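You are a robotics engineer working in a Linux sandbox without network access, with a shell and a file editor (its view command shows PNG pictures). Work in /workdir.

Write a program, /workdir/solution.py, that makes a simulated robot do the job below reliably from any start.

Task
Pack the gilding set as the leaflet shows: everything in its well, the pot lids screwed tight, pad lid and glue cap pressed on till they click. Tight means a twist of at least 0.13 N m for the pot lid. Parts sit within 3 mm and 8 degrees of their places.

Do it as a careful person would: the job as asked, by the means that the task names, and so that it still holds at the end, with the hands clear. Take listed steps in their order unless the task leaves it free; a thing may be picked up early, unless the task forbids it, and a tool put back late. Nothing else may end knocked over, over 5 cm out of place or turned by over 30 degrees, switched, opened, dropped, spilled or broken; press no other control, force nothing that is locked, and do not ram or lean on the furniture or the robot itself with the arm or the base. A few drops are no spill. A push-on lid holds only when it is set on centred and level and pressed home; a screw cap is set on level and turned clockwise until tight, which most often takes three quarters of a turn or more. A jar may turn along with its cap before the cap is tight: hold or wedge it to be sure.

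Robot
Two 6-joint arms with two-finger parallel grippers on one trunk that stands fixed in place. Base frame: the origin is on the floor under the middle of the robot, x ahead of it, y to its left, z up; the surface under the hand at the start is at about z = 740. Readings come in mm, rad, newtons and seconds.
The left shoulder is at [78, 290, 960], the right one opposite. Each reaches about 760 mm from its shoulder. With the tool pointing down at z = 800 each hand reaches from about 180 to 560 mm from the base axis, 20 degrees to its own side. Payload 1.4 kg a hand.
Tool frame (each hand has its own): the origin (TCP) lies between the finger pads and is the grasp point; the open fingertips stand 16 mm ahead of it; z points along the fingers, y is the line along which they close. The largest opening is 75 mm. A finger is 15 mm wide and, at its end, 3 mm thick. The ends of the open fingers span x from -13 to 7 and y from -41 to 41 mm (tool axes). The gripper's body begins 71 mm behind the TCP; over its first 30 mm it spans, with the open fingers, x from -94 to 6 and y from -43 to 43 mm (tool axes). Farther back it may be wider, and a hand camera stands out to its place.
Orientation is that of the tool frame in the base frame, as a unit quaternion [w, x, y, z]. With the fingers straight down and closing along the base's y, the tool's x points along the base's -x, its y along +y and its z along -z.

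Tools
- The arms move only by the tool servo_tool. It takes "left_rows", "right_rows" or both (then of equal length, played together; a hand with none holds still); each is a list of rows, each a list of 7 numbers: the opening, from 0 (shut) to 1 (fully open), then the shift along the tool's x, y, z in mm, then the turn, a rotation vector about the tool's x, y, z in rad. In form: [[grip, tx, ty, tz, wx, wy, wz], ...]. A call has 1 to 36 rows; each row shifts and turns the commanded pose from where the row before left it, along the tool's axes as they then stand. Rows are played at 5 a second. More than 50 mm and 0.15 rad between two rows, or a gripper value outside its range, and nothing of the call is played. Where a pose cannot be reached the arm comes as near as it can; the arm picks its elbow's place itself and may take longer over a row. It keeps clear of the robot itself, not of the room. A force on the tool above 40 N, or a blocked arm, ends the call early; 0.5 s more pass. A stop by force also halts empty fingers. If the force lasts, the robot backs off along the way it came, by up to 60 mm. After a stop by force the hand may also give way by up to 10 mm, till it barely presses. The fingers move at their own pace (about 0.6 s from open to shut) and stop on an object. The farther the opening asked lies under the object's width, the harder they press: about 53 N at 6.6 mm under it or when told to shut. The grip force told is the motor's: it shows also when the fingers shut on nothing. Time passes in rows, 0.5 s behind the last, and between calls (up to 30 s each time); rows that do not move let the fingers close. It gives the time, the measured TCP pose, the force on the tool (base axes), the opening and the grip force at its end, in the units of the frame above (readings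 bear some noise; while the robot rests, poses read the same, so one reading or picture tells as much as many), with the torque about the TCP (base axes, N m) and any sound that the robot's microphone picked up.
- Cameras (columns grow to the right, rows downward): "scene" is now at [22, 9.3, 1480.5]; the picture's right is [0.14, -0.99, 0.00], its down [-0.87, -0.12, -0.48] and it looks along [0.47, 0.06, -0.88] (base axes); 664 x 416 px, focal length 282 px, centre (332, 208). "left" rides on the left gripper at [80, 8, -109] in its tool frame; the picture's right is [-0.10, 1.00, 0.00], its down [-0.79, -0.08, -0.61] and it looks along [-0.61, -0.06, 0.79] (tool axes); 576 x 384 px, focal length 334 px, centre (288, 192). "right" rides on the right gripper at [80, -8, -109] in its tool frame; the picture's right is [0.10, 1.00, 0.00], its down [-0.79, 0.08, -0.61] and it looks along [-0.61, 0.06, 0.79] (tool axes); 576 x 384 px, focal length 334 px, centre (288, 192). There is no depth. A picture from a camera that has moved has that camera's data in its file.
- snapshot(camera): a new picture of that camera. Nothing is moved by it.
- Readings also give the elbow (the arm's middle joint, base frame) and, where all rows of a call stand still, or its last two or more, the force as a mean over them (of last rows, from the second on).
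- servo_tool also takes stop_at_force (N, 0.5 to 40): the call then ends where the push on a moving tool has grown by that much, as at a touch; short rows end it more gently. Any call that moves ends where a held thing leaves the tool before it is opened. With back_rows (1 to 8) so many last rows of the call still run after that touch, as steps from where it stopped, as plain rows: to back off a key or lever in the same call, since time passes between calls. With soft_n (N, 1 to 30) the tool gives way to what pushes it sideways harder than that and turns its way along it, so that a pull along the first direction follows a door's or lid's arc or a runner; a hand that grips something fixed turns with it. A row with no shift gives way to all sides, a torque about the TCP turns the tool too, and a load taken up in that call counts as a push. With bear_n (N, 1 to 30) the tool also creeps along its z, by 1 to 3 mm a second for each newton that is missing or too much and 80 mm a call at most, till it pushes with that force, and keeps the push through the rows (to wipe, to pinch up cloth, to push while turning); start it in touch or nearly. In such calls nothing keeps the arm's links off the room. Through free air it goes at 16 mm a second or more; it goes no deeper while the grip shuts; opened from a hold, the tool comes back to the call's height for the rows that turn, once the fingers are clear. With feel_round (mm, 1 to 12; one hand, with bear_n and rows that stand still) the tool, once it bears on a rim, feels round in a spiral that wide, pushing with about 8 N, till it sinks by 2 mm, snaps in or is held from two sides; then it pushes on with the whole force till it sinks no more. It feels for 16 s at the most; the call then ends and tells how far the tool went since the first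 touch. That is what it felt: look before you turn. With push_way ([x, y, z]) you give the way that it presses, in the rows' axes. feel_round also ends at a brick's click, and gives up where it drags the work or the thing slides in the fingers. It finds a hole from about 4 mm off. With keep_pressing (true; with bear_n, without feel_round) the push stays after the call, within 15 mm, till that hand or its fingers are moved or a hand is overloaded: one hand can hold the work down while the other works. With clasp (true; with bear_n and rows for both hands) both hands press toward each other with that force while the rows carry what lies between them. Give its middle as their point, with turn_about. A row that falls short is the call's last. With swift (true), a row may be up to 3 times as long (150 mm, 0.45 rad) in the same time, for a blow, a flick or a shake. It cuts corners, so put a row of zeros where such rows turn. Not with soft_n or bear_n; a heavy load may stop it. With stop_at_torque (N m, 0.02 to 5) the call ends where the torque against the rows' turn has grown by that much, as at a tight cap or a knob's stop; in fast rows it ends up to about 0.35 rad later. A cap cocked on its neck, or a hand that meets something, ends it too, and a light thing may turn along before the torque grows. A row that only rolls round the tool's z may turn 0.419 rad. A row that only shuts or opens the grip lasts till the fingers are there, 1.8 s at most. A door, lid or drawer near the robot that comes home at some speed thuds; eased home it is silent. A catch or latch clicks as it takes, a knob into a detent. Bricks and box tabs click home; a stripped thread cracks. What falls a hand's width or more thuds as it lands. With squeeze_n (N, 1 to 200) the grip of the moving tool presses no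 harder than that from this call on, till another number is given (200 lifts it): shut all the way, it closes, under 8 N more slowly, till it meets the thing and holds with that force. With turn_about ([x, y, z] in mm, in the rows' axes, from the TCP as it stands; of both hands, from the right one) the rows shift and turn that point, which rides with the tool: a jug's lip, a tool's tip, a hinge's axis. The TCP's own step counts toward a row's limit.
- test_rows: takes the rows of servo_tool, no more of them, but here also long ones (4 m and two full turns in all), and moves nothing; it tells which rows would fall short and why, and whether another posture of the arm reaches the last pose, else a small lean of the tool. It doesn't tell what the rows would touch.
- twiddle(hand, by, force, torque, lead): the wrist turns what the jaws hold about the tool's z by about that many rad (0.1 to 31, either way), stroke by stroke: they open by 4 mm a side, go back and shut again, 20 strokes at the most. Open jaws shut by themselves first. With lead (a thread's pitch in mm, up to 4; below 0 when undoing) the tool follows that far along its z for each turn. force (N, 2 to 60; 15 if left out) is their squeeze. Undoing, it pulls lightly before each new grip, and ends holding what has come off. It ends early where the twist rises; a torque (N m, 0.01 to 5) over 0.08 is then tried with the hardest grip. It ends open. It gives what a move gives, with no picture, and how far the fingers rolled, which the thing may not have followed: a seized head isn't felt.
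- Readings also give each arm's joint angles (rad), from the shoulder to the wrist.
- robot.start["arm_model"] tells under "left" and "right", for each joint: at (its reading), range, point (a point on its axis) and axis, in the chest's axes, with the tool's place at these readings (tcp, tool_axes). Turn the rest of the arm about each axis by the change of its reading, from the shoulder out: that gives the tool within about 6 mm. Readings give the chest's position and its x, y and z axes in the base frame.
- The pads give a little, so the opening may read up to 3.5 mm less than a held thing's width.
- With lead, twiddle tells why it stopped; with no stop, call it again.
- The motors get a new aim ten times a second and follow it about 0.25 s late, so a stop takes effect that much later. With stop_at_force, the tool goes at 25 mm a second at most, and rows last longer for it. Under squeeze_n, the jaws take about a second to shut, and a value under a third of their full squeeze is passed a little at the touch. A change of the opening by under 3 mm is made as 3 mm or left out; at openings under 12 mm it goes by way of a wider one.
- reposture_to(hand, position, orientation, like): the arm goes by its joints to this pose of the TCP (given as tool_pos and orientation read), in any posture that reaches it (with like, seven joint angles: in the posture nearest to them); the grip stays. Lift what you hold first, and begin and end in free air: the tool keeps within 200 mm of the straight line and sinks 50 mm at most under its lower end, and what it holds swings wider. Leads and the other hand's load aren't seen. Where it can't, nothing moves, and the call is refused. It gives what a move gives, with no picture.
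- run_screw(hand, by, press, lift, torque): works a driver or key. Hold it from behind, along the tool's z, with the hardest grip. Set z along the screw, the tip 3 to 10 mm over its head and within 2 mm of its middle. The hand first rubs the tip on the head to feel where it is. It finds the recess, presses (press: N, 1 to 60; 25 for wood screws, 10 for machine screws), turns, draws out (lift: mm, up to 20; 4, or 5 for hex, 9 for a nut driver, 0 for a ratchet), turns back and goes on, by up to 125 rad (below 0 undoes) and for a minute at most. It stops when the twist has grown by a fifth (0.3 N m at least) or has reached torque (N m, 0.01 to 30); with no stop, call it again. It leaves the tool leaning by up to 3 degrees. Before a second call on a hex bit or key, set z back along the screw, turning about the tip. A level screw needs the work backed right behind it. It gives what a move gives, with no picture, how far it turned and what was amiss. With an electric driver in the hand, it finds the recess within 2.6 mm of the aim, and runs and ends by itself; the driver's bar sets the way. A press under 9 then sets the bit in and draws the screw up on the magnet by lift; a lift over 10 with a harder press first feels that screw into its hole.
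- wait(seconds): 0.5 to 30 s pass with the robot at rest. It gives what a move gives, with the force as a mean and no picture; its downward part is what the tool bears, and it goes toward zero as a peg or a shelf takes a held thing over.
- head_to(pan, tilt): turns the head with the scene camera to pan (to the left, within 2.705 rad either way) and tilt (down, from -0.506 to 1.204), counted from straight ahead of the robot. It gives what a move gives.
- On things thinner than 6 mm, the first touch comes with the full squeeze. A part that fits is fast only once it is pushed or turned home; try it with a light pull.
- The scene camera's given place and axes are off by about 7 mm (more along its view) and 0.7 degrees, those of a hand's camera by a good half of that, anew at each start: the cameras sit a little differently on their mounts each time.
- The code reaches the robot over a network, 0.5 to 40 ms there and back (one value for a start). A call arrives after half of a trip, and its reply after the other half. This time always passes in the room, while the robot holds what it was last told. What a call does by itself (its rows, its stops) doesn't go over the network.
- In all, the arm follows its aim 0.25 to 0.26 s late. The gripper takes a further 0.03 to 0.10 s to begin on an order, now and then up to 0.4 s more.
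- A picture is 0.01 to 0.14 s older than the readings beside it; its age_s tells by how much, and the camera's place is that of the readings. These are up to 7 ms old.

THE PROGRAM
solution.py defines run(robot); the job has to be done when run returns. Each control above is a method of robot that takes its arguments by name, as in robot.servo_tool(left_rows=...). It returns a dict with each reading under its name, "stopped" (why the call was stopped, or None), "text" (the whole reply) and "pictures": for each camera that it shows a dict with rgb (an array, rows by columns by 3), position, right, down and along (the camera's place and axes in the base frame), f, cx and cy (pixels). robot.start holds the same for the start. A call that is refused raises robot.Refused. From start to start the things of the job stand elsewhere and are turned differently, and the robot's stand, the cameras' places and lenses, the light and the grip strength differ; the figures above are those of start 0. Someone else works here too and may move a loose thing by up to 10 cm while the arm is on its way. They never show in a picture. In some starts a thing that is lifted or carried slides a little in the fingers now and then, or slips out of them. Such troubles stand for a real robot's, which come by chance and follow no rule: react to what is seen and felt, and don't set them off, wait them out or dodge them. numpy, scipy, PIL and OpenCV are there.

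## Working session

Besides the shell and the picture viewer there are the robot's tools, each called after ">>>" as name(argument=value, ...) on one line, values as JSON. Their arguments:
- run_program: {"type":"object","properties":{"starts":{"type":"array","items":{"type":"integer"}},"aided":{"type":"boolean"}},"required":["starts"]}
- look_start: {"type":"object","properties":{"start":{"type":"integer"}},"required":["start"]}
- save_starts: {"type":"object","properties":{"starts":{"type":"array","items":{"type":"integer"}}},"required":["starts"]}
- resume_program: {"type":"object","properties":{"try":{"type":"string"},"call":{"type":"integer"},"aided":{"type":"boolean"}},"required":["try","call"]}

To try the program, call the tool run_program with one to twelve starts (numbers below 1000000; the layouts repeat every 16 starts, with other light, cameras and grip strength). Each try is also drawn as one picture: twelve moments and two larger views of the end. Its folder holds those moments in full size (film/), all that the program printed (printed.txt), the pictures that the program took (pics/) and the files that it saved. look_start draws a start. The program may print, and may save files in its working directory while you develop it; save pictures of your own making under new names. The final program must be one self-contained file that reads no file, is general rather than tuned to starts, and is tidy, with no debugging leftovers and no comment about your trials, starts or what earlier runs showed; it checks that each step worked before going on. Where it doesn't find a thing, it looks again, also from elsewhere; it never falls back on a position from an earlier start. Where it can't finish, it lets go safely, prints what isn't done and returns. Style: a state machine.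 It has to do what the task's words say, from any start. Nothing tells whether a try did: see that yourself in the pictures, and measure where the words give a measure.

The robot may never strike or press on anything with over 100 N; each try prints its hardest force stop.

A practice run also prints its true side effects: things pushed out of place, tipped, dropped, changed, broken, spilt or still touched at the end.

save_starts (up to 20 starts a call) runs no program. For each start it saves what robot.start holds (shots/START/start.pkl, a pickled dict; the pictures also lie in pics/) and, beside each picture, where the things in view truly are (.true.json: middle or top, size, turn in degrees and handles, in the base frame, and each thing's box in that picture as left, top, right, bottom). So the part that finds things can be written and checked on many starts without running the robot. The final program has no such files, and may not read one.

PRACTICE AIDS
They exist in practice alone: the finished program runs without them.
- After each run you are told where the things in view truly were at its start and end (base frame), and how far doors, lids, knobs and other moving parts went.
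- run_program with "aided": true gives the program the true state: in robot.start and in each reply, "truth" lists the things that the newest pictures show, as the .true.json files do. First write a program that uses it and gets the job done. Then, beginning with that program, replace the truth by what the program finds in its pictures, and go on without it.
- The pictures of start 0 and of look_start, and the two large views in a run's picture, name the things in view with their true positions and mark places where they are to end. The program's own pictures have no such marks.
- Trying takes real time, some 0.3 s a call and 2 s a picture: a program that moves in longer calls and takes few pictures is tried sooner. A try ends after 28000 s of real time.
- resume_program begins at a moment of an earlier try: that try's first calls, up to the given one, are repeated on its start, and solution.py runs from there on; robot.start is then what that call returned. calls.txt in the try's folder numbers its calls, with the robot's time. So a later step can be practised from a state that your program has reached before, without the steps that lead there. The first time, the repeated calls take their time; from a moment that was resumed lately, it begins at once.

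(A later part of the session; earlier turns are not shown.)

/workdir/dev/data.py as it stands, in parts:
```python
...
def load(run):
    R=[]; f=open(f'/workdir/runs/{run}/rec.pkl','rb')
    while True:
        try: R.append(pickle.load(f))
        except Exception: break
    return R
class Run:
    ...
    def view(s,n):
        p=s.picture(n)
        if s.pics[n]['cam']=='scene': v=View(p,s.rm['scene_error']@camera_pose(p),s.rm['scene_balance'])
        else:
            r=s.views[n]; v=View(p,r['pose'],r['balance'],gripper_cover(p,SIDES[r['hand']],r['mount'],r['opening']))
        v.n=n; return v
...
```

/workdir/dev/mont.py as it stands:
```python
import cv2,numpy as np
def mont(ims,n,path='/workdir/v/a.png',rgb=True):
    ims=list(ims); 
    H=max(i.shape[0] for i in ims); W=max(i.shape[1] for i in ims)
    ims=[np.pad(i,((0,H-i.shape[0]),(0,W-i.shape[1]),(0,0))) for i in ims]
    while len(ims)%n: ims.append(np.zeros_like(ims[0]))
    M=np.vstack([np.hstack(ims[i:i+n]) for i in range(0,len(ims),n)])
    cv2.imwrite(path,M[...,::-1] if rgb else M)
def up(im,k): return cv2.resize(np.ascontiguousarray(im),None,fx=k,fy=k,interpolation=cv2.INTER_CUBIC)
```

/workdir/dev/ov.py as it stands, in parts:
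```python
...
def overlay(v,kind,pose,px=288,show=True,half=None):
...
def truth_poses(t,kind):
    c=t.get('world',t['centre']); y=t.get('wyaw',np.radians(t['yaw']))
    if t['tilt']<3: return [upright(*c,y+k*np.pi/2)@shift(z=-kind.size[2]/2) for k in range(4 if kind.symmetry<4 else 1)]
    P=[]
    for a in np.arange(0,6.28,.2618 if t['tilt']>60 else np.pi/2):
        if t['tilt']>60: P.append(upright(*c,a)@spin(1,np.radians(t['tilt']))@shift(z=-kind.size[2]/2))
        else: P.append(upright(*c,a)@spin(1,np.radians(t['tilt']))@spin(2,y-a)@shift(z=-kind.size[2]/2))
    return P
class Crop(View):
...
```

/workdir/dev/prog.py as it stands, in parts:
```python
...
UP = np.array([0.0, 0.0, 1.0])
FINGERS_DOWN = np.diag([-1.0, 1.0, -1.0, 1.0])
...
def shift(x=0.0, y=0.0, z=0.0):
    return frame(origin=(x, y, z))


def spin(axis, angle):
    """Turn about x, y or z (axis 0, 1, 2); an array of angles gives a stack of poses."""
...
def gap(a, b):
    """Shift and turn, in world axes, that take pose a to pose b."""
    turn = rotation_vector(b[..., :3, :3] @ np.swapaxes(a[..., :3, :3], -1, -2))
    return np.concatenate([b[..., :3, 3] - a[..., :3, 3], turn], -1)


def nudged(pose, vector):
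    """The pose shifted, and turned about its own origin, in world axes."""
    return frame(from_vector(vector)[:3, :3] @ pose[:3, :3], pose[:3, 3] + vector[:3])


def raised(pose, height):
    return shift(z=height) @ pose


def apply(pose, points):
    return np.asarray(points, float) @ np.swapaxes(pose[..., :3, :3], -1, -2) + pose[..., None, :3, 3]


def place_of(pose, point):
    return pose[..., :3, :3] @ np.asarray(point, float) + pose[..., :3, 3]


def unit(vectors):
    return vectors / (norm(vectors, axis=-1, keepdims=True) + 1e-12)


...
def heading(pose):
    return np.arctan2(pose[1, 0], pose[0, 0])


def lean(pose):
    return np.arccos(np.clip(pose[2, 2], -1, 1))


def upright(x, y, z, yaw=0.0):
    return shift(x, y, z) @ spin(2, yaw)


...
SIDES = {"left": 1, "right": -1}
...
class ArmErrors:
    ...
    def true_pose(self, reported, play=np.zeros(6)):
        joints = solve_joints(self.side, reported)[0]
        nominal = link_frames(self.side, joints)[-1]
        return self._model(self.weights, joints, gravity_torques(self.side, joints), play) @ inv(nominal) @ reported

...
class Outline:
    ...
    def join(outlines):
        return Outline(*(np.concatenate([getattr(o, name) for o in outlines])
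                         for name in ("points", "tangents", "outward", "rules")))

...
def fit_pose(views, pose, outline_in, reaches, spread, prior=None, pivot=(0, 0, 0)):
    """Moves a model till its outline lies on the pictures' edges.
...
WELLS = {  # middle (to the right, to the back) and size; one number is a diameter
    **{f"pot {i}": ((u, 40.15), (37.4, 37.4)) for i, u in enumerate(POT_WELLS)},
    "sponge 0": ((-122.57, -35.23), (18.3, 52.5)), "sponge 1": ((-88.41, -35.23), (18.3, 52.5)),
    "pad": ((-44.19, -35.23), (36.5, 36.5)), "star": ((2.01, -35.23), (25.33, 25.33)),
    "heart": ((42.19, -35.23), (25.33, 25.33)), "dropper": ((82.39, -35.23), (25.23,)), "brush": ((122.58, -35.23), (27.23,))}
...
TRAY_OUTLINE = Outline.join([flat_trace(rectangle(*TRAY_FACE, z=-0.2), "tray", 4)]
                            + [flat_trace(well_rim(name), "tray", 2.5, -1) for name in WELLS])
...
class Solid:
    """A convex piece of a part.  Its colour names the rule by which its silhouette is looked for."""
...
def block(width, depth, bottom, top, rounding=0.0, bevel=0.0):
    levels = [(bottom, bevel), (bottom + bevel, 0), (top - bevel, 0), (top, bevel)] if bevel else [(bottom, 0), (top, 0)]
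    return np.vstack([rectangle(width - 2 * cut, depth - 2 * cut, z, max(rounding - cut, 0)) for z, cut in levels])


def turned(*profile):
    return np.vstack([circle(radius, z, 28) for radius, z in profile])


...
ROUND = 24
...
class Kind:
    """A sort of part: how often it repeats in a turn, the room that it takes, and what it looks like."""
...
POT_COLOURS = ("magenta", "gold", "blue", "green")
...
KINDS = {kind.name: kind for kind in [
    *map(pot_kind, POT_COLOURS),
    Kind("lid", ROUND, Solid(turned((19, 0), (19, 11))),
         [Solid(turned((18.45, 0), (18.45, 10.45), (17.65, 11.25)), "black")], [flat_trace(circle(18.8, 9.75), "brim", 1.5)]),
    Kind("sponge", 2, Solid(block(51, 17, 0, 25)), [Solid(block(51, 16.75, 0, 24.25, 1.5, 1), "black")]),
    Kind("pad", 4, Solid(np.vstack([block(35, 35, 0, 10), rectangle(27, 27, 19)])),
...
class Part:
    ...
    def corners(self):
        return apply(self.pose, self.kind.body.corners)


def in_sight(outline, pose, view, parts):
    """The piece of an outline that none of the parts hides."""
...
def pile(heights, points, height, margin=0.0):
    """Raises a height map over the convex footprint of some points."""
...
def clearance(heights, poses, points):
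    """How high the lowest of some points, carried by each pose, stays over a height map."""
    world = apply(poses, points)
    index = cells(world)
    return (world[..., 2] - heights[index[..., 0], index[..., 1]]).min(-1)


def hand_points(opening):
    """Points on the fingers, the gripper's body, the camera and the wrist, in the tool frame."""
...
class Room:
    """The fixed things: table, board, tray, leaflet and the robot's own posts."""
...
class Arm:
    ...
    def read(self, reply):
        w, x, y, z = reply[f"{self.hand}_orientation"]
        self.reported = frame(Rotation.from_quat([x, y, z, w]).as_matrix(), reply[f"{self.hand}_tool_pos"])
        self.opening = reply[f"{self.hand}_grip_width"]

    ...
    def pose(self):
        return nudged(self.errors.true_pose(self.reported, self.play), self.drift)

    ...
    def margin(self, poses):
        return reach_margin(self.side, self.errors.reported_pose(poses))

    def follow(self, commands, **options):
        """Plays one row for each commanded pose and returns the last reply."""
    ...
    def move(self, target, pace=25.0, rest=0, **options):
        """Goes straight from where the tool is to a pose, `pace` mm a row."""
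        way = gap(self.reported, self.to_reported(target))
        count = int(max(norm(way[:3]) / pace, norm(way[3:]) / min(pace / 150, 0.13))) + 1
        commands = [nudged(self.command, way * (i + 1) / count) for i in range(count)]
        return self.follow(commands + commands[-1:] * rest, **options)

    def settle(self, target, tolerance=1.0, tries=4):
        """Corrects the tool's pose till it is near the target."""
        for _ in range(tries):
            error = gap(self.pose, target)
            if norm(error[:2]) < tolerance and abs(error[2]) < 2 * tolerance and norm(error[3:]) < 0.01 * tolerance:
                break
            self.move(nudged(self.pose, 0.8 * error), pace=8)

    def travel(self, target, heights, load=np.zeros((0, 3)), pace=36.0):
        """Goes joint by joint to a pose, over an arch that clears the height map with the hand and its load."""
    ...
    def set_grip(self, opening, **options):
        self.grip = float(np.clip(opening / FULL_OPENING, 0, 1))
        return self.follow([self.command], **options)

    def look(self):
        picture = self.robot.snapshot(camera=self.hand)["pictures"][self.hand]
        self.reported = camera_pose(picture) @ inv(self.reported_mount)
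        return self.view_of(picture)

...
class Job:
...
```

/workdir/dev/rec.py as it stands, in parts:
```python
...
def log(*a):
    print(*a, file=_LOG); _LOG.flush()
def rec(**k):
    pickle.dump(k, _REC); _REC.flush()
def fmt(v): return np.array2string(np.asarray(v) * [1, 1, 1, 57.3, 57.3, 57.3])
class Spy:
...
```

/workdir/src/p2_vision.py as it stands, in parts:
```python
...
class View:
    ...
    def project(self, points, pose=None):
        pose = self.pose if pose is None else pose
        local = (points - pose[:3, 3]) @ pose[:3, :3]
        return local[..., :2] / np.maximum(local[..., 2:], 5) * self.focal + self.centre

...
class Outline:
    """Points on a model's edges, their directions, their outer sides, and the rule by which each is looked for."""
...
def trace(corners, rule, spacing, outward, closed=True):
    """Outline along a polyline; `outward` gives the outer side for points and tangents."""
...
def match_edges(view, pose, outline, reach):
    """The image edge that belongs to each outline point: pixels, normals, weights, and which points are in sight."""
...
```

```bash
cd /workdir; cat > dev/xlib.py <<'E'

NAMES={'pot lid':'lid','set sponge':'sponge','felt glue pad':'pad','glue pad lid':'pad lid','new star stamp':'star','new heart stamp':'heart','stubby dusting brush':'brush','tacky glue dropper':'dropper','dropper cap':'cap',**{f'{c} flake pot':f'{c} pot' for c in('magenta','gold','blue','green')}}
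def resume(robot, run):
    robot = Spy(robot)
    st = pickle.load(open(f"/workdir/runs/{run}/state.pkl", "rb"))
    r = robot.wait(seconds=0.5)
    robot.start = dict(r, pictures={h: robot.snapshot(camera=h)["pictures"][h] for h in SIDES})
    job = Job(robot)
    job.room = Room(st["tray"], st["leaflet"]); job.scene_error = st["scene_error"]; job.scene_balance = st["scene_balance"]
    for h, a in job.arms.items():
        s = st["arms"][h]; a.errors.weights = s["weights"]; a.errors.samples = s["samples"]; a.mount = s["mount"]; a.balance = s["balance"]
    c = np.round((job.room.tray[:2, 3] - [32, 0]) / 50) * 50 + [32, 0]
    job.W = job.room.tray @ inv(upright(*c, 768, -np.pi / 2))
    T = {}
    f = open(f"/workdir/runs/{run}/rec.pkl", "rb")
    while True:
        try: r = pickle.load(f)
        except Exception: break
        for t in (r.get("truth") or []) + (r.get("start_truth") or []):
            if t["name"] in NAMES: T[t["name"], tuple(t["centre"])] = t
    job.parts = []
    for t in T.values():
        k = KINDS[NAMES[t["name"]]]
        job.parts.append(Part(k, job.W @ upright(*t["centre"], np.radians(t["yaw"])) @ shift(z=-k.size[2] / 2))); job.parts[-1].t = t
    rec(kind="room", tray=job.room.tray, leaflet=job.room.leaflet, scene_error=job.scene_error, scene_balance=job.scene_balance, start_truth=list(T.values()))
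    return robot, job
def part_at(job, name, xy=None):
    c = [p for p in job.parts if p.kind.name == name]
    return c[0] if xy is None else min(c, key=lambda p: norm(np.array(p.t["centre"][:2]) - xy))
def truth_of(job, part):
    c = [t for t in job.robot.truth or [] if NAMES.get(t["name"]) == part.kind.name]
    if not c: return None
    t = min(c, key=lambda t: norm(place_of(job.W, t["centre"]) - part.middle))
    return f"true-est {place_of(job.W, t['centre']) - part.middle} true {t['centre']} yaw {t['yaw']} tilt {t['tilt']} est tilt {57.3*lean(part.pose):.1f} yaw {57.3*(heading(part.pose)-heading(job.W)):.1f}"
def heights_of(job, but=()):
    h = job.room.heights.copy()
    for p in job.parts:
        if p not in but: pile(h, p.corners, p.corners[:, 2].max(), 1.5)
    return h
def grip_pose(yaw, pitch, low):
    height = low + 5 * np.cos(pitch) + 6 * abs(np.sin(pitch))
    return spin(2, yaw) @ shift(z=height) @ spin(1, pitch) @ FINGERS_DOWN @ shift(z=-11)
def goal(job, well, depth):
    return job.room.tray @ shift(*WELLS[well][0], -depth)
def choose(job, arm, part, target, low, width, pitches=(0, -10, -20, -30, -38, 10, 20, 30), yaws=None):
    h = heights_of(job, [part]); best = None
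    n = part.kind.symmetry
    for pitch in np.radians(pitches):
        for yaw in (yaws if yaws is not None else np.arange(24) * np.pi / 12 if n == ROUND else np.arange(2) * np.pi if n == 2 else np.arange(4) * np.pi / 2):
            G = grip_pose(yaw, pitch, low); a = part.pose @ G
            ma = min(arm.margin(a), arm.margin(raised(a, 70)))
            if ma < 1 or clearance(h, a, hand_points(width + 16)) < 0: continue
            for k in range(n):
                g = target @ spin(2, k * 2 * np.pi / n); b = g @ G
                mb = min(arm.margin(b), arm.margin(raised(b, 60)))
                if mb < 1 or clearance(h, b, hand_points(width + 6)) < -3: continue
                s = min(ma, mb, 5) - 4 * abs(pitch)
                if best is None or s > best[0]: best = (s, G, g, pitch, yaw)
    log("choose", part.kind.name, None if best is None else (round(best[0], 1), np.degrees(best[3]), np.degrees(best[4])))
    return best[1], best[2]
def state(arm, tag):
    r = arm.robot.last
    log(f"   {tag} [{arm.robot.n}] pose {arm.pose[:3,3]} cmd-rep {fmt(gap(arm.reported, arm.command))} F {np.array(r[arm.hand+'_ft_force'])} T {np.array(r[arm.hand+'_wrist_torque'])} w {arm.opening} gf {r[arm.hand+'_grip_force']}")
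def fix_on_tray(job, arm, view):
    o = in_sight(TRAY_OUTLINE, job.room.tray, view, job.parts)
    f = fit_pose([view], job.room.tray, lambda *_: o, (8, 4, 2, 1.5), [2, 2, 2, .006, .006, .006], pivot=place_of(inv(job.room.tray), arm.pose[:3, 3]))
    ok = f.share > .6 and f.count > 80
    if ok:
        view.pose = job.room.tray @ inv(f.pose) @ view.pose
        arm.drift = gap(arm.errors.true_pose(arm.reported, arm.play), view.pose @ inv(arm.mount))
    log("   tray", view.n, ok, round(f.share, 2), int(f.count), "drift", fmt(arm.drift), "sd", fmt(f.spread))
    return ok
def refit(job, arm, part, view, spread, reaches=(8, 4, 2, 1.5), prior=None):
    f = fit_pose([view], part.pose, part.kind.outline, reaches, spread, prior, pivot=part.kind.middle)
    d = gap(part.pose @ shift(*part.kind.middle), f.pose @ shift(*part.kind.middle)); part.pose = f.pose
    log("   fit", part.kind.name, view.n, round(f.share, 2), int(f.count), "moved", fmt(d), truth_of(job, part))
    rec(kind="fit", n=view.n, name=part.kind.name, pose=f.pose, cam=view.pose)
    return f
def pick(job, arm, part, G, width, squeeze=200):
    arm.grip = (width + 16) / 75
    arm.travel(raised(part.pose @ G, 70), heights_of(job))
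    for h in (20, 0):
        v = arm.look(); fix_on_tray(job, arm, v)
        refit(job, arm, part, v, [4, 4, 1, .01, .01, .1], (14, 8, 4, 2, 1.5))
        arm.move(raised(part.pose @ G, h), pace=15, rest=1)
        log("   err", fmt(gap(arm.pose, raised(part.pose @ G, h))))
    v = arm.look(); refit(job, arm, part, v, [2, 2, 1, .01, .01, .05]); log("   before grip", fmt(gap(arm.pose, part.pose @ G)))
    arm.settle(part.pose @ G, 1.3); state(arm, "at part")
    arm.set_grip(0, squeeze_n=squeeze); state(arm, "shut")
    held = inv(arm.pose) @ part.pose
    arm.move(raised(arm.pose, 45), pace=15, rest=1); state(arm, "lifted")
    part.pose = arm.pose @ held
    refit(job, arm, part, arm.look(), [2, 2, 2, .05, .05, .05])
    return inv(arm.pose) @ part.pose
def observe(job, arm, part, held, sd=.5):
    part.pose = arm.pose @ held
    v = arm.look(); fix_on_tray(job, arm, v)
    part.pose = arm.pose @ held
    refit(job, arm, part, v, [sd, sd, sd, .02 * sd, .02 * sd, .02 * sd], (4, 2, 1.5))
    return inv(arm.pose) @ part.pose
def bring(job, arm, part, held, g, rim):
    arm.travel(raised(g, rim + 25) @ inv(held), heights_of(job, [part]), apply(held, part.kind.body.corners))
    for h in (8, 2.5):
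        held = observe(job, arm, part, held); log("   part err", fmt(gap(part.pose, g)))
        arm.move(raised(g, rim + h) @ inv(held), pace=8, rest=1)
    for _ in range(3):
        held = observe(job, arm, part, held); e = gap(part.pose, g); log("   part err", fmt(e))
        if norm(e[:2]) < .7: break
        arm.move(nudged(arm.pose, .8 * gap(arm.pose, raised(g, rim + 2.5) @ inv(held))), pace=8, rest=1)
    return held
def down_in_tool(arm): return (arm.command[:3, :3].T @ -UP).tolist()
def release(job, arm, part, width):
    arm.set_grip(width + 7, squeeze_n=200); state(arm, "opened")
    arm.move(raised(arm.pose, 50), pace=12, rest=1)
    v = arm.look(); fix_on_tray(job, arm, v); refit(job, arm, part, v, [2, 2, 4, .03, .03, .03])
    log("   in tray", place_of(inv(job.room.tray), part.pose[:3, 3]))
E
cat > dev/x_e1.py <<'E'
def run(robot):
    robot, job = resume(robot, "009_start0")
    arm = job.arms["left"]
    for name, well, mode in (("blue pot", "pot 2", "plain"), ("gold pot", "pot 1", "feel")):
        pot = part_at(job, name)
        G, g = choose(job, arm, pot, goal(job, well, 13), 14, 36)
        held = pick(job, arm, pot, G, 36)
        log("held vs plan", fmt(gap(inv(G), held)))
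        held = bring(job, arm, pot, held, g, 13); state(arm, "over rim")
        if mode == "plain":
            for i in range(7):
                arm.follow([raised(arm.command, -3)] * 2); state(arm, "down"); log("     part", fmt(gap(g, arm.pose @ held)))
        else:
            arm.move(shift(2, 1.5, -1) @ arm.pose, pace=8, rest=1); state(arm, "offset"); log("     part", fmt(gap(g, arm.pose @ held)))
            arm.follow([arm.command] * 5, bear_n=8, feel_round=4, push_way=down_in_tool(arm)); state(arm, "felt"); log("     part", fmt(gap(g, arm.pose @ held)))
        held = observe(job, arm, pot, held)
        release(job, arm, pot, 36)
E
cat > dev/build.py <<'E'
import glob,sys
src=''.join(open(f).read() for f in sorted(glob.glob('/workdir/src/p*.py')))
open('/workdir/dev/prog.py','w').write(src)
if len(sys.argv)>1:
    extra='' if sys.argv[1]=='final' else open('/workdir/dev/rec.py').read()+''.join(open(f).read() for f in sys.argv[1:] if f!='dev')
    open('/workdir/solution.py','w').write(src+extra)
E
python dev/build.py dev/xlib.py dev/x_e1.py
```

```text
(no output)
```

>>> resume_program(try="009_start0", call=94, aided=true)

```text
start 0: the program ran to its end; ended at 223 s after 59 calls; force stops 0; side effects: none; picture: runs/010_start0/film.png
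truly, at the start (base frame, mm): magenta flake pot middle [598.0, 124.0, 766.0], turned -96.0 degrees; gold flake pot middle [398.0, 407.0, 766.0], turned 132.0 degrees; blue flake pot middle [422.0, 301.0, 766.0], turned -143.0 degrees; green flake pot middle [308.0, 442.0, 760.0], turned 102.0 degrees; set sponge middle [547.0, -198.0, 763.0], turned -128.0 degrees; set sponge middle [326.0, -236.0, 763.0], turned 66.0 degrees; felt glue pad middle [280.0, -93.0, 757.0], turned -145.0 degrees; new star stamp middle [402.0, -303.0, 772.0], turned 57.0 degrees; new heart stamp middle [474.0, -274.0, 772.0], turned -1.0 degrees; tacky glue dropper middle [320.0, -342.0, 770.0], turned -133.0 degrees; stubby dusting brush middle [362.0, -62.0, 782.0], turned -108.0 degrees; pot lid middle [332.0, 350.0, 756.0], turned -90.0 degrees; pot lid middle [356.0, 74.0, 756.0], turned 113.0 degrees; pot lid middle [357.0, 261.0, 756.0], turned -108.0 degrees; pot lid middle [507.0, 480.0, 745.0], turned -99.0 degrees; glue pad lid middle [447.0, -230.0, 757.0], turned -90.0 degrees
truly, at the end (base frame, mm): magenta flake pot middle [598.0, 124.0, 766.0], turned -96.0 degrees; gold flake pot middle [522.0, 85.0, 776.0], turned 178.0 degrees; blue flake pot middle [524.0, 17.0, 777.0], turned -90.0 degrees; set sponge middle [547.0, -198.0, 763.0], turned -128.0 degrees; set sponge middle [326.0, -236.0, 763.0], turned 66.0 degrees; felt glue pad middle [280.0, -93.0, 757.0], turned -146.0 degrees; new star stamp middle [402.0, -303.0, 772.0], turned 57.0 degrees; new heart stamp middle [474.0, -274.0, 772.0], turned -1.0 degrees; tacky glue dropper middle [320.0, -342.0, 770.0], turned -133.0 degrees; stubby dusting brush middle [362.0, -62.0, 782.0], turned -108.0 degrees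; pot lid middle [332.0, 350.0, 756.0], turned -90.0 degrees; pot lid middle [356.0, 74.0, 756.0], turned 113.0 degrees; pot lid middle [357.0, 261.0, 756.0], turned -108.0 degrees; glue pad lid middle [447.0, -230.0, 757.0], turned -90.0 degrees; dropper cap middle [443.0, -167.0, 759.0], turned -8.0 degrees; gilding set insert middle [482.0, 51.0, 759.0], turned -90.0 degrees
```

```bash
cd /workdir; cat runs/010_start0/log.txt; cat runs/010_start0/printed.txt; ls runs/010_start0/pics | head -70 | tr '\n' ' '
```

```text
choose blue pot (np.float64(2.9), np.float64(-29.999999999999996), np.float64(90.0))
   tray 5 True 0.95 552 drift [-0.25  1.01 -0.6  -0.01 -0.21  0.05] sd [0.29 0.41 0.41 0.05 0.07 0.06]
   fit blue pot 5 0.72 108 moved [-2.44  3.74  0.55 -0.16  0.1   0.09] true-est [ 2.44 -3.74 -0.55] true [422.0, 301.0, 766.0] yaw -143.0 tilt 0 est tilt 0.2 yaw -142.9
   err [ 0.42  2.59 -0.37  0.2   0.21  0.09]
   tray 7 True 0.95 334 drift [ 0.61  0.12 -0.83 -0.03 -0.25 -0.01] sd [0.42 0.66 0.43 0.06 0.09 0.08]
   fit blue pot 7 0.81 141 moved [ 0.84 -1.   -1.72 -0.66 -0.48  0.03] true-est [ 1.6  -2.75  1.17] true [422.0, 301.0, 766.0] yaw -143.0 tilt 0 est tilt 0.9 yaw -142.9
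   err [ 2.01 -1.72  0.58 -0.24 -0.22  0.08]
   fit blue pot 9 0.53 93 moved [ 0.05 -0.07 -0.07 -0.69 -0.22 -0.47] true-est [ 1.55 -2.68  1.24] true [422.0, 301.0, 766.0] yaw -143.0 tilt 0 est tilt 1.6 yaw -143.4
   before grip [ 1.33 -1.82  0.24 -0.89 -0.41 -0.46]
   at part [11] pose [429.18 320.72 779.33] cmd-rep [ 1.96  2.7  -1.3   0.31  0.1   0.17] F [-5.  -1.   0.7] T [ 0.01 -0.12 -0.02] w 52.1 gf 0.1
   shut [12] pose [430.69 321.61 780.13] cmd-rep [ 0.56  1.8  -2.1   0.28  0.27  0.18] F [ 1.2 -0.1 -0.2] T [ 0.01  0.   -0.01] w 35.0 gf 53.0
   lifted [13] pose [429.45 321.55 821.79] cmd-rep [ 1.92  2.12  1.33  0.27 -0.27  0.09] F [ 0.8 -0.8 -2.6] T [ 0.02 -0.01  0.01] w 35.0 gf 52.8
   fit blue pot 14 0.62 96 moved [ 2.25  0.33  0.24 -1.33 -0.16 -2.29] true-est [ 0.66 -1.96  0.35] true [422.0, 302.0, 807.0] yaw -144.0 tilt 1 est tilt 2.9 yaw -145.6
held vs plan [-0.04 -0.28 -0.69  1.65 -0.75  1.19]
   tray 16 True 1.0 276 drift [-0.97 -2.24 -0.47  0.22  0.1  -0.21] sd [0.13 0.09 0.06 0.05 0.09 0.07]
   fit blue pot 16 0.63 98 moved [-0.33 -0.09 -0.03 -0.19  0.34 -0.3 ] true-est [2.12 0.29 0.69] true [524.0, 12.0, 813.0] yaw -88.0 tilt 2 est tilt 0.4 yaw -90.5
   part err [  0.29   4.22 -42.31   0.38  -0.09   0.54]
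   tray 18 True 1.0 247 drift [-0.02 -1.13 -0.35  0.09  0.1   0.02] sd [0.07 0.08 0.05 0.04 0.07 0.06]
   fit blue pot 18 0.62 97 moved [-0.14  0.05  0.03  0.06  0.13 -0.31] true-est [2.07 0.02 0.9 ] true [524.0, 15.0, 794.0] yaw -88.0 tilt 2 est tilt 0.3 yaw -90.3
   part err [  0.26   0.92 -23.1    0.28  -0.16   0.34]
   tray 20 True 1.0 278 drift [ 0.07 -1.16 -0.44  0.11  0.1  -0.  ] sd [0.05 0.05 0.04 0.03 0.05 0.04]
   fit blue pot 20 0.64 100 moved [ 0.05 -0.01 -0.05  0.    0.1   0.05] true-est [2.18 0.97 1.55] true [524.0, 17.0, 787.0] yaw -88.0 tilt 3 est tilt 0.4 yaw -90.1
   part err [  0.45  -0.22 -15.45  -0.05  -0.44   0.11]
   over rim [20] pose [529.63  28.86 800.78] cmd-rep [ 0.23  3.42 -6.99  0.61  0.05  0.39] F [0.4 0.  0.8] T [ 0.    0.01 -0.03] w 35.0 gf 53.1
   down [21] pose [530.35  29.06 798.05] cmd-rep [-0.02  3.98 -7.25  0.5   0.32  0.16] F [-2.1  2.2  0.5] T [-0.06  0.01 -0.05] w 35.0 gf 53.2
     part [ 0.41  0.49 12.73  0.15  0.17  0.21]
   down [22] pose [531.25  28.45 798.02] cmd-rep [ -1.12   4.18 -10.25   0.69   0.57   0.33] F [0.2 0.1 1.3] T [ 0.01  0.04 -0.03] w 35.0 gf 53.1
     part [ 1.45 -0.25 12.73 -0.08 -0.1   0.12]
   down [23] pose [532.51  27.51 797.58] cmd-rep [ -2.42   5.08 -12.85   0.93   0.83   0.27] F [ 0.6 -1.7  2. ] T [ 0.02  0.05 -0.03] w 35.0 gf 53.3
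     part [ 2.85 -1.3  12.31 -0.3  -0.36  0.13]
   down [24] pose [534.01  26.89 797.33] cmd-rep [ -3.82   5.88 -15.65   1.06   1.31   0.19] F [ 0.9 -0.7  2.3] T [ 0.03  0.07 -0.02] w 35.0 gf 52.6
     part [ 4.59 -1.99 12.09 -0.44 -0.81  0.2 ]
   down [25] pose [534.75  26.27 797.1 ] cmd-rep [ -4.62   6.38 -18.45   1.28   1.53   0.25] F [ 0.6 -0.7  3. ] T [-0.04  0.05 -0.03] w 35.0 gf 53.1
     part [ 5.45 -2.73 11.89 -0.66 -1.05  0.16]
   down [26] pose [536.48  25.33 796.36] cmd-rep [ -6.22   7.58 -20.75   1.41   1.9    0.17] F [-2.6  1.5  4.6] T [ 0.    0.03 -0.03] w 35.0 gf 53.1
     part [ 7.37 -3.73 11.17 -0.78 -1.4   0.22]
   down [27] pose [537.48  24.85 796.33] cmd-rep [ -7.22   8.08 -23.75   1.54   2.15   0.08] F [-1.2  1.1  4.7] T [ 0.04  0.02 -0.02] w 35.0 gf 53.1
     part [ 8.5  -4.27 11.17 -0.9  -1.65  0.27]
   tray 28 True 1.0 235 drift [ 0.56 -1.16  0.56  0.08 -0.01  0.02] sd [0.07 0.06 0.05 0.03 0.07 0.06]
   fit blue pot 28 0.63 99 moved [ 0.12 -0.03  0.1  -0.02 -0.31 -0.2 ] true-est [1.37 0.19 1.04] true [532.0, 12.0, 783.0] yaw -87.0 tilt 0 est tilt 2.4 yaw -90.0
   opened [29] pose [538.61  24.21 797.44] cmd-rep [ -7.72   8.68 -23.85   1.62   2.27   0.22] F [ 0.7 -0.7  0.2] T [0.03 0.01 0.02] w 42.9 gf 0.0
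   tray 31 True 0.97 252 drift [ 0.21 -0.48 -1.25  0.2   0.19 -0.03] sd [0.11 0.1  0.06 0.05 0.09 0.07]
   fit blue pot 31 0.12 20 moved [-0.26 -0.08  1.39 -0.87 -0.36 -0.55] true-est [-5.38  4.26 -6.35] true [525.0, 16.0, 777.0] yaw -89.0 tilt 27 est tilt 3.1 yaw -90.5
   in tray [38.77 49.02  0.37]
choose gold pot (np.float64(3.6), np.float64(-20.0), np.float64(180.0))
   tray 33 True 0.92 243 drift [-0.13  1.73 -0.97 -0.01 -0.13  0.  ] sd [0.57 0.8  0.8  0.08 0.11 0.08]
   fit gold pot 33 0.79 129 moved [-1.42  3.34  0.1   0.35 -0.39  0.41] true-est [ 1.42 -3.34 -0.1 ] true [398.0, 407.0, 766.0] yaw 132.0 tilt 0 est tilt 0.5 yaw 132.4
   err [-1.69  0.44 -4.2   0.21  0.74  0.19]
   tray 35 True 0.94 113 drift [ 0.61  1.14 -0.58  0.07 -0.19 -0.05] sd [1.07 1.13 1.14 0.13 0.2  0.15]
   fit gold pot 35 0.76 130 moved [-0.24  0.23 -0.34  0.06  0.3   0.  ] true-est [ 1.66 -3.56  0.24] true [398.0, 407.0, 766.0] yaw 132.0 tilt 0 est tilt 0.4 yaw 132.4
   err [-0.73 -0.63  0.52 -0.05  0.36  0.17]
   fit gold pot 37 0.68 119 moved [ 0.24 -0.34 -0.58 -0.36  0.33 -0.99] true-est [ 1.42 -3.23  0.82] true [398.0, 407.0, 766.0] yaw 132.0 tilt 0 est tilt 0.2 yaw 131.4
   before grip [-1.03 -0.78  0.02 -0.47  0.68 -0.93]
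   at part [39] pose [405.79 426.63 780.85] cmd-rep [ 0.41  1.91 -2.13 -0.1   0.24 -0.19] F [-2.8 -1.8  0.3] T [ 0.02 -0.03  0.03] w 52.1 gf 0.0
   shut [40] pose [405.97 426.31 780.89] cmd-rep [ 0.21  1.81 -2.23  0.15  0.52 -0.14] F [ 0.2 -0.3  0.6] T [-0.01 -0.01  0.01] w 34.6 gf 52.7
   lifted [41] pose [402.82 425.95 822.06] cmd-rep [ 3.49  2.23  1.69  0.44 -0.24 -0.16] F [-0.8  0.1 -1. ] T [ 0.03 -0.01  0.04] w 34.6 gf 53.0
   fit gold pot 42 0.65 99 moved [ 0.19  1.29  0.69  0.38  1.29 -0.41] true-est [ 1.57 -4.08 -0.02] true [395.0, 407.0, 807.0] yaw 131.0 tilt 1 est tilt 2.3 yaw 131.0
held vs plan [ 0.66 -0.27 -1.24  0.98  1.08  0.08]
   tray 44 True 0.97 240 drift [-0.06 -0.71 -0.41  0.07  0.16 -0.08] sd [0.11 0.1  0.07 0.04 0.09 0.05]
   fit gold pot 44 0.45 68 moved [-0.07  0.02  0.05 -0.03 -0.08 -0.28] true-est [ 2.31 -0.25  0.52] true [520.0, 86.0, 813.0] yaw -180.0 tilt 1 est tilt 0.5 yaw 179.5
   part err [  4.5   -1.96 -42.48   0.45  -0.13   0.54]
   tray 46 True 0.98 252 drift [ 0.87  0.48 -0.35  0.06  0.09  0.07] sd [0.05 0.07 0.05 0.04 0.07 0.04]
   fit gold pot 46 0.49 74 moved [ 0.17 -0.06 -0.29 -0.04  0.37 -0.32] true-est [ 2.14 -0.31  1.53] true [526.0, 85.0, 793.0] yaw -179.0 tilt 2 est tilt 0.2 yaw -179.9
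   part err [ -1.68  -1.17 -21.47  -0.1   -0.11  -0.07]
   tray 48 True 0.97 254 drift [ 0.84  0.22 -0.32  0.08  0.1   0.11] sd [0.05 0.06 0.05 0.03 0.06 0.04]
   fit gold pot 48 0.48 71 moved [ 0.08  0.05 -0.05  0.05  0.02 -0.16] true-est [1.89 0.4  1.06] true [527.0, 84.0, 787.0] yaw -179.0 tilt 2 est tilt 0.2 yaw 179.9
   part err [ -3.01   0.57 -15.94   0.03   0.19   0.12]
   tray 50 True 0.97 253 drift [ 0.71  0.41 -0.72  0.09  0.1   0.1 ] sd [0.05 0.05 0.05 0.03 0.05 0.03]
   fit gold pot 50 0.47 70 moved [ 0.03  0.01 -0.01  0.12 -0.04 -0.11] true-est [2.16 0.27 0.87] true [524.0, 85.0, 783.0] yaw -179.0 tilt 2 est tilt 0.4 yaw 179.8
   part err [  0.37  -0.65 -12.13  -0.31  -0.22   0.24]
   tray 52 True 0.98 259 drift [ 0.39  0.39 -1.33  0.12  0.21  0.08] sd [0.05 0.04 0.04 0.03 0.05 0.03]
   fit gold pot 52 0.46 70 moved [ 0.03 -0.04 -0.   -0.02 -0.07 -0.19] true-est [1.66 0.11 0.88] true [523.0, 83.0, 783.0] yaw -179.0 tilt 2 est tilt 0.1 yaw -180.1
   part err [  0.84   1.26 -12.12  -0.06  -0.12   0.07]
   over rim [53] pose [529.25  96.5  797.09] cmd-rep [ 3.76 -0.23  2.28  0.02 -0.24 -0.07] F [-0.7  1.2 -0.7] T [-0.01 -0.02 -0.02] w 34.6 gf 52.6
   offset [54] pose [532.28  95.17 800.33] cmd-rep [ 2.28  1.59 -2.03  0.38  0.22 -0.12] F [-1.5  0.2 -0.9] T [-0.01 -0.02  0.  ] w 34.6 gf 53.2
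     part [ 1.66 -2.02 14.96 -0.11 -0.17 -0.08]
  [55 220.3] servo_tool {'bear_n': 8, 'feel_round': 4, 'push_way': [0.3714765936270424, 0.01049803048752092, 0.928382966099191]} STOP: None | the left tool went since the first touch: [0.3, 0.1, 0.0]
   felt [55] pose [534.52  93.02 794.63] cmd-rep [0. 0. 0. 0. 0. 0.] F [-5.9  4.8 10.1] T [-0.09  0.07 -0.08] w 35.0 gf 53.0
     part [ 6.93 -5.34  9.8  -2.57 -5.92  1.22]
   tray 56 True 0.96 252 drift [ 1.66  0.65  2.09 -0.03 -0.19  0.15] sd [0.05 0.05 0.05 0.03 0.06 0.04]
   fit gold pot 56 0.44 67 moved [ 0.23 -0.03  0.05 -0.39  0.37  0.04] true-est [1.99 0.22 1.03] true [531.0, 80.0, 784.0] yaw -177.0 tilt 7 est tilt 6.7 yaw -178.4
   opened [57] pose [529.92  96.4  786.47] cmd-rep [ 6.   -3.1  11.8  -0.77 -1.55 -0.03] F [-1.2  0.8  7.1] T [ 0.15  0.04 -0.01] w 42.9 gf 0.0
   tray 59 True 0.94 363 drift [ 0.46 -0.02 -1.3   0.22  0.2  -0.13] sd [0.05 0.04 0.04 0.02 0.04 0.03]
   fit gold pot 59 0.2 29 moved [ 3.14  0.17  0.18  0.01  1.1  -0.93] true-est [-10.16   5.04  -7.15] true [522.0, 85.0, 776.0] yaw 178.0 tilt 24 est tilt 5.7 yaw -179.4
   in tray [-29.13  51.4    0.23]
120_left.json 120_left.png 121_right.json 121_right.png 123_left.json 123_left.png 125_left.json 125_left.png 127_left.json 127_left.png 133_left.json 133_left.png 135_left.json 135_left.png 137_left.json 137_left.png 139_left.json 139_left.png 148_left.json 148_left.png 151_left.json 151_left.png 154_left.json 154_left.png 156_left.json 156_left.png 158_left.json 158_left.png 163_left.json 163_left.png 165_left.json 165_left.png 168_left.json 168_left.png 170_left.json 170_left.png 172_left.json 172_left.png 174_left.json 174_left.png 179_left.json 179_left.png 182_left.json 182_left.png 
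```

```bash
cd /workdir/dev; cat > fits.py <<'E'
from ov import *
import sys
def show(run,ns,px=400,cols=3,raw=False,half=None):
    r=Run(run); F={}
    for x in r.R:
        if x['kind']=='fit': F[x['n']]=x
    ims=[]
    for n in ns:
        x=F[n]; v=r.view(n); v.pose=x['cam']
        ims.append(overlay(v,KINDS[x['name']],x['pose'],px,not raw,half))
    mont(ims,cols)
if __name__=='__main__':
    show(sys.argv[1],[int(a) for a in sys.argv[2].split(',')],raw=len(sys.argv)>3)
E
python fits.py 010_start0 7,14,20,35,42,52
```

```text
(no output)
```

View /workdir/v/a.png

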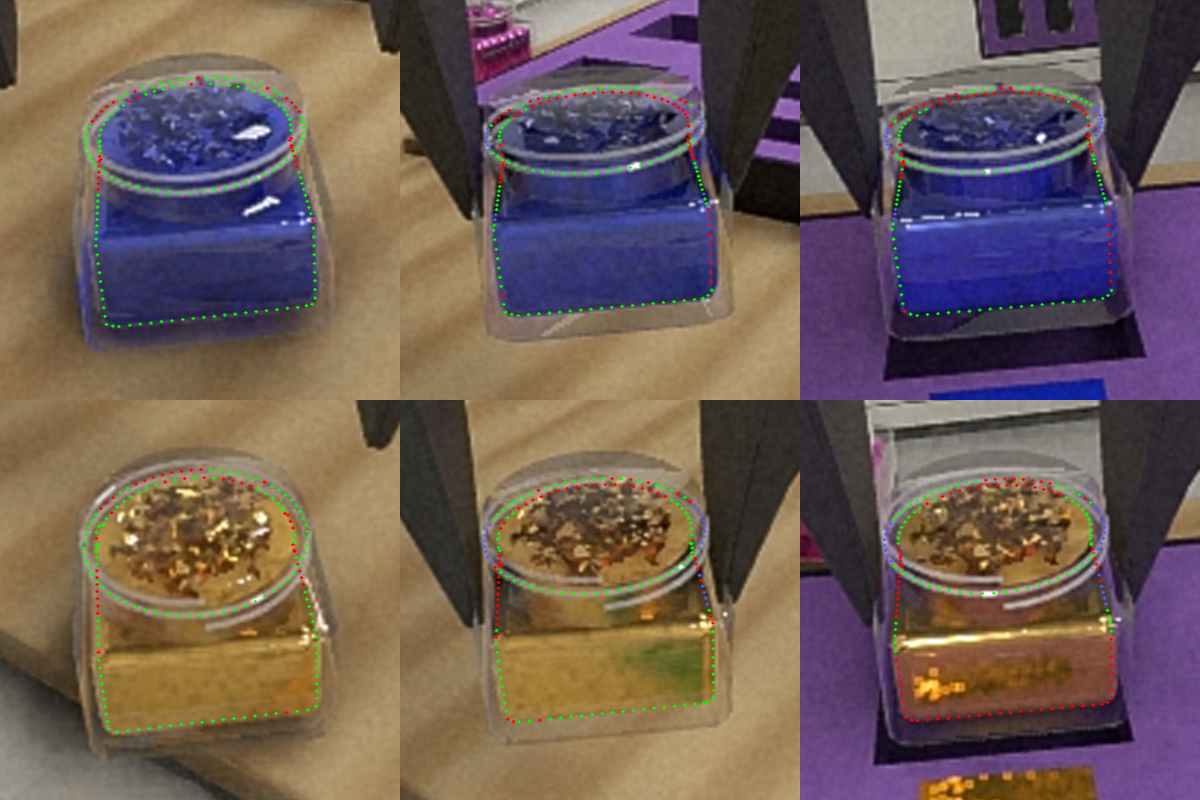

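```bash
cd /workdir/dev; python - <<'E'
from fits import *
show('010_start0',[7,9,35,42],px=640,cols=2,raw=True,half=30)
E
```

```text
(no output)
```

View /workdir/v/a.png

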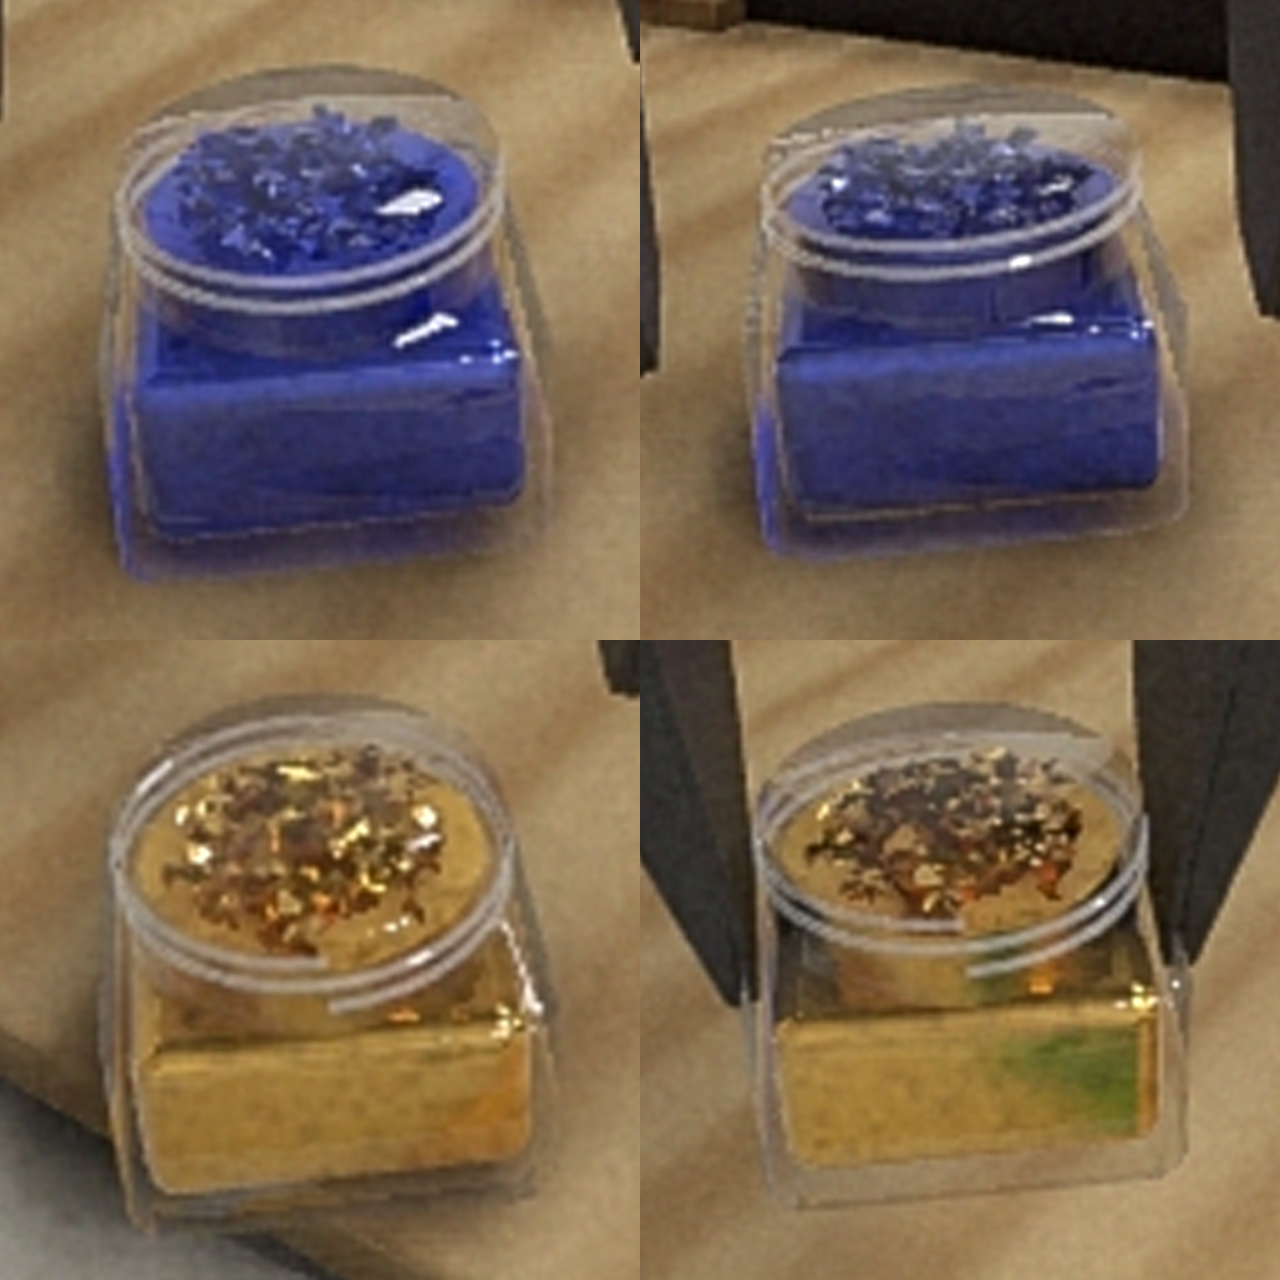

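```bash
cd /workdir/dev; cat > potopt.py <<'E'
from ov import *
def thread(r,z0,p):
    a=np.linspace(0,4*np.pi,80); c=np.column_stack([r*np.cos(a),r*np.sin(a),z0+p*a/(2*np.pi)])
    return trace(c,"rim",1.5,lambda points,_:unit(points*[1,1,0])+UP*.5,False)
class PK(Kind):
    def outline(s,view,pose):
        eye=place_of(inv(pose),view.pose[:3,3]); o=[Kind.outline(s,view,pose)]
        sh=Kind("x",4,s.body,s.shell).outline(view,pose); return Outline.join(o+[sh])
def pk(c,D):
    k=PK(c+' pot',4,KINDS['blue pot'].body,[Solid(block(D['pw'],D['pw'],D['p0'],D['p1'],D['pr'],D['pb']),c),Solid(turned((D['hr'],15),(D['hr'],D['h1'])),c)],[thread(D['rr'],D['rz'],D['rp'])])
    k.shell=[Solid(block(D['ow'],D['ow'],0,D['o1'],D['or'],D['ob']),'any'),Solid(turned((D['nr'],15),(D['nr'],D['n1'])),'any')]
    return k
D=dict(pw=31,p0=3,p1=18.5,pr=1.5,pb=1,hr=14,h1=25.5,rr=16.2,rz=24.5,rp=1.8,ow=36,o1=21,ob=.8,nr=15.8,n1=30,**{'or':1.5})
r=Run('010_start0'); O=[]
for x in r.R:
    if x['kind']=='fit' and x['n'] in (5,7,9,33,35,37):
        v=r.view(x['n']); v.pose=x['cam']; P=upright(*x['pose'][:2,3],751,heading(x['pose'])); O.append(dict(v=v,P=P,name=x['name'],sp=[3,3,.4,.004,.004,.05]))
    if x['kind']=='fit' and x['n'] in (14,16,20,42,44,52):
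        v=r.view(x['n']); v.pose=x['cam']; O.append(dict(v=v,P=x['pose'],name=x['name'],sp=[3,3,3,.06,.06,.05]))
obs=pickle.load(open('obs.pkl','rb'))
for o in sorted([o for o in obs if o['name'].endswith(' pot') and o['t']['tilt']<3 and o['good']],key=lambda o:o['d'])[:8]:
    O.append(dict(v=Crop(o),P=truth_poses(o['t'],KINDS[o['name']])[0],name=o['name'],sp=[1.2,1.2,.5,.006,.006,.05]))
pv=(0,0,15)
def init(D):
  for o in O:
    k=pk(o['name'][:-4],D)
    f,P=max(((fit_pose([o['v']],o['P']@spin(2,i*np.pi/2),k.outline,(4,2,1.5),o['sp'],pivot=pv),o['P']@spin(2,i*np.pi/2)) for i in range(4)),key=lambda f:f[0].count); o['fit']=f.pose; o['prior']=P
def score(D,keep=False):
    K={c:pk(c,D) for c in POT_COLOURS}; tot=0
    for o in O:
        k=K[o['name'][:-4]]; f=fit_pose([o['v']],o['fit'],k.outline,(2,),o['sp'],o['prior'],pv)
        ol=k.outline(o['v'],f.pose); t,n,w,seen=match_edges(o['v'],f.pose,ol,2); m=((t-o['v'].project(apply(f.pose,ol.points)))*n).sum(1)
        tot+=(w*np.exp(-m**2/(2*.6**2))).sum()/max(seen.sum(),1)-.004*np.minimum((gap(f.pose@shift(*pv),o['prior']@shift(*pv))/o['sp'])**2,9).sum()
        if keep: o['fit']=f.pose
    return tot/len(O)
for step in (1,.5,.5,.25,.12):
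    init(D); best=score(D,True)
    for key in D:
        if key in('ow',) and step>.3: continue
        s=step*(.3 if key=='rp' else 1)
        for sg in (1,-1):
            n=0
            while n<3:
                E=dict(D); E[key]=round(D[key]+sg*s,3)
                if E[key]<=0: break
                sc=score(E)
                if sc<=best+5e-4: break
                D,best=E,sc; n+=1
            if n: break
    print(round(best,3),D,flush=True)
init(D)
for o in O[:12]: print(o['name'],gap(o['P']@shift(*pv),o['fit']@shift(*pv))[:3],np.degrees(lean(o['fit'])))
mont([overlay(o['v'],pk(o['name'][:-4],D),o['fit'],400,half=30) for o in (O[1],O[3],O[5],O[7],O[9],O[11])],3)
E
time python potopt.py
```

```text
0.514 {'pw': 31, 'p0': 4, 'p1': 18.5, 'pr': 2.5, 'pb': 2, 'hr': 14, 'h1': 26.5, 'rr': 16.2, 'rz': 24.5, 'rp': 1.8, 'ow': 36, 'o1': 21, 'ob': 3.8, 'nr': 15.8, 'n1': 30, 'or': 3.5}
0.528 {'pw': 31, 'p0': 4, 'p1': 19.0, 'pr': 2.5, 'pb': 2, 'hr': 14, 'h1': 26.5, 'rr': 16.2, 'rz': 24.5, 'rp': 1.8, 'ow': 36, 'o1': 22.5, 'ob': 3.3, 'nr': 15.3, 'n1': 30, 'or': 4.0}
0.546 {'pw': 31, 'p0': 4, 'p1': 19.0, 'pr': 2.5, 'pb': 1.5, 'hr': 14, 'h1': 26.5, 'rr': 16.2, 'rz': 24.5, 'rp': 1.95, 'ow': 36, 'o1': 24.0, 'ob': 3.3, 'nr': 14.8, 'n1': 30, 'or': 3.5}
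0.562 {'pw': 30.75, 'p0': 4, 'p1': 19.0, 'pr': 2.5, 'pb': 1.5, 'hr': 14, 'h1': 26.5, 'rr': 15.95, 'rz': 24.5, 'rp': 2.025, 'ow': 36, 'o1': 24.0, 'ob': 3.3, 'nr': 14.8, 'n1': 29.25, 'or': 3.5}
0.573 {'pw': 30.75, 'p0': 4, 'p1': 19.12, 'pr': 2.5, 'pb': 1.5, 'hr': 14, 'h1': 26.5, 'rr': 16.07, 'rz': 24.5, 'rp': 2.025, 'ow': 35.88, 'o1': 24.0, 'ob': 3.3, 'nr': 14.92, 'n1': 29.25, 'or': 3.5}
blue pot [ 1.13 -1.42 -0.44] 0.06506008797294591
blue pot [ 0.45 -0.56 -0.84] 0.16577311876894013
blue pot [ 0.32 -0.36 -0.65] 0.059966172935045435
blue pot [ 0.84 -1.08 -0.35] 0.4585766895448194
blue pot [ 1.6   0.13 -0.43] 2.1600076554007246
blue pot [ 3.22  0.23 -1.52] 1.763185636665608
gold pot [ 0.38 -0.89 -0.1 ] 0.030840267394530486
gold pot [ 0.52 -0.76  0.03] 0.08140505578152137
gold pot [ 0.5  -0.5  -0.42] 0.11152542914369472
gold pot [ 1.26 -1.55 -0.95] 0.8837797327417752
gold pot [1.04 0.06 0.  ] 1.1459861359039343
gold pot [0.46 0.06 0.49] 1.4191289238591307
real	0m29.623s
user	0m29.473s
sys	0m0.109s
```

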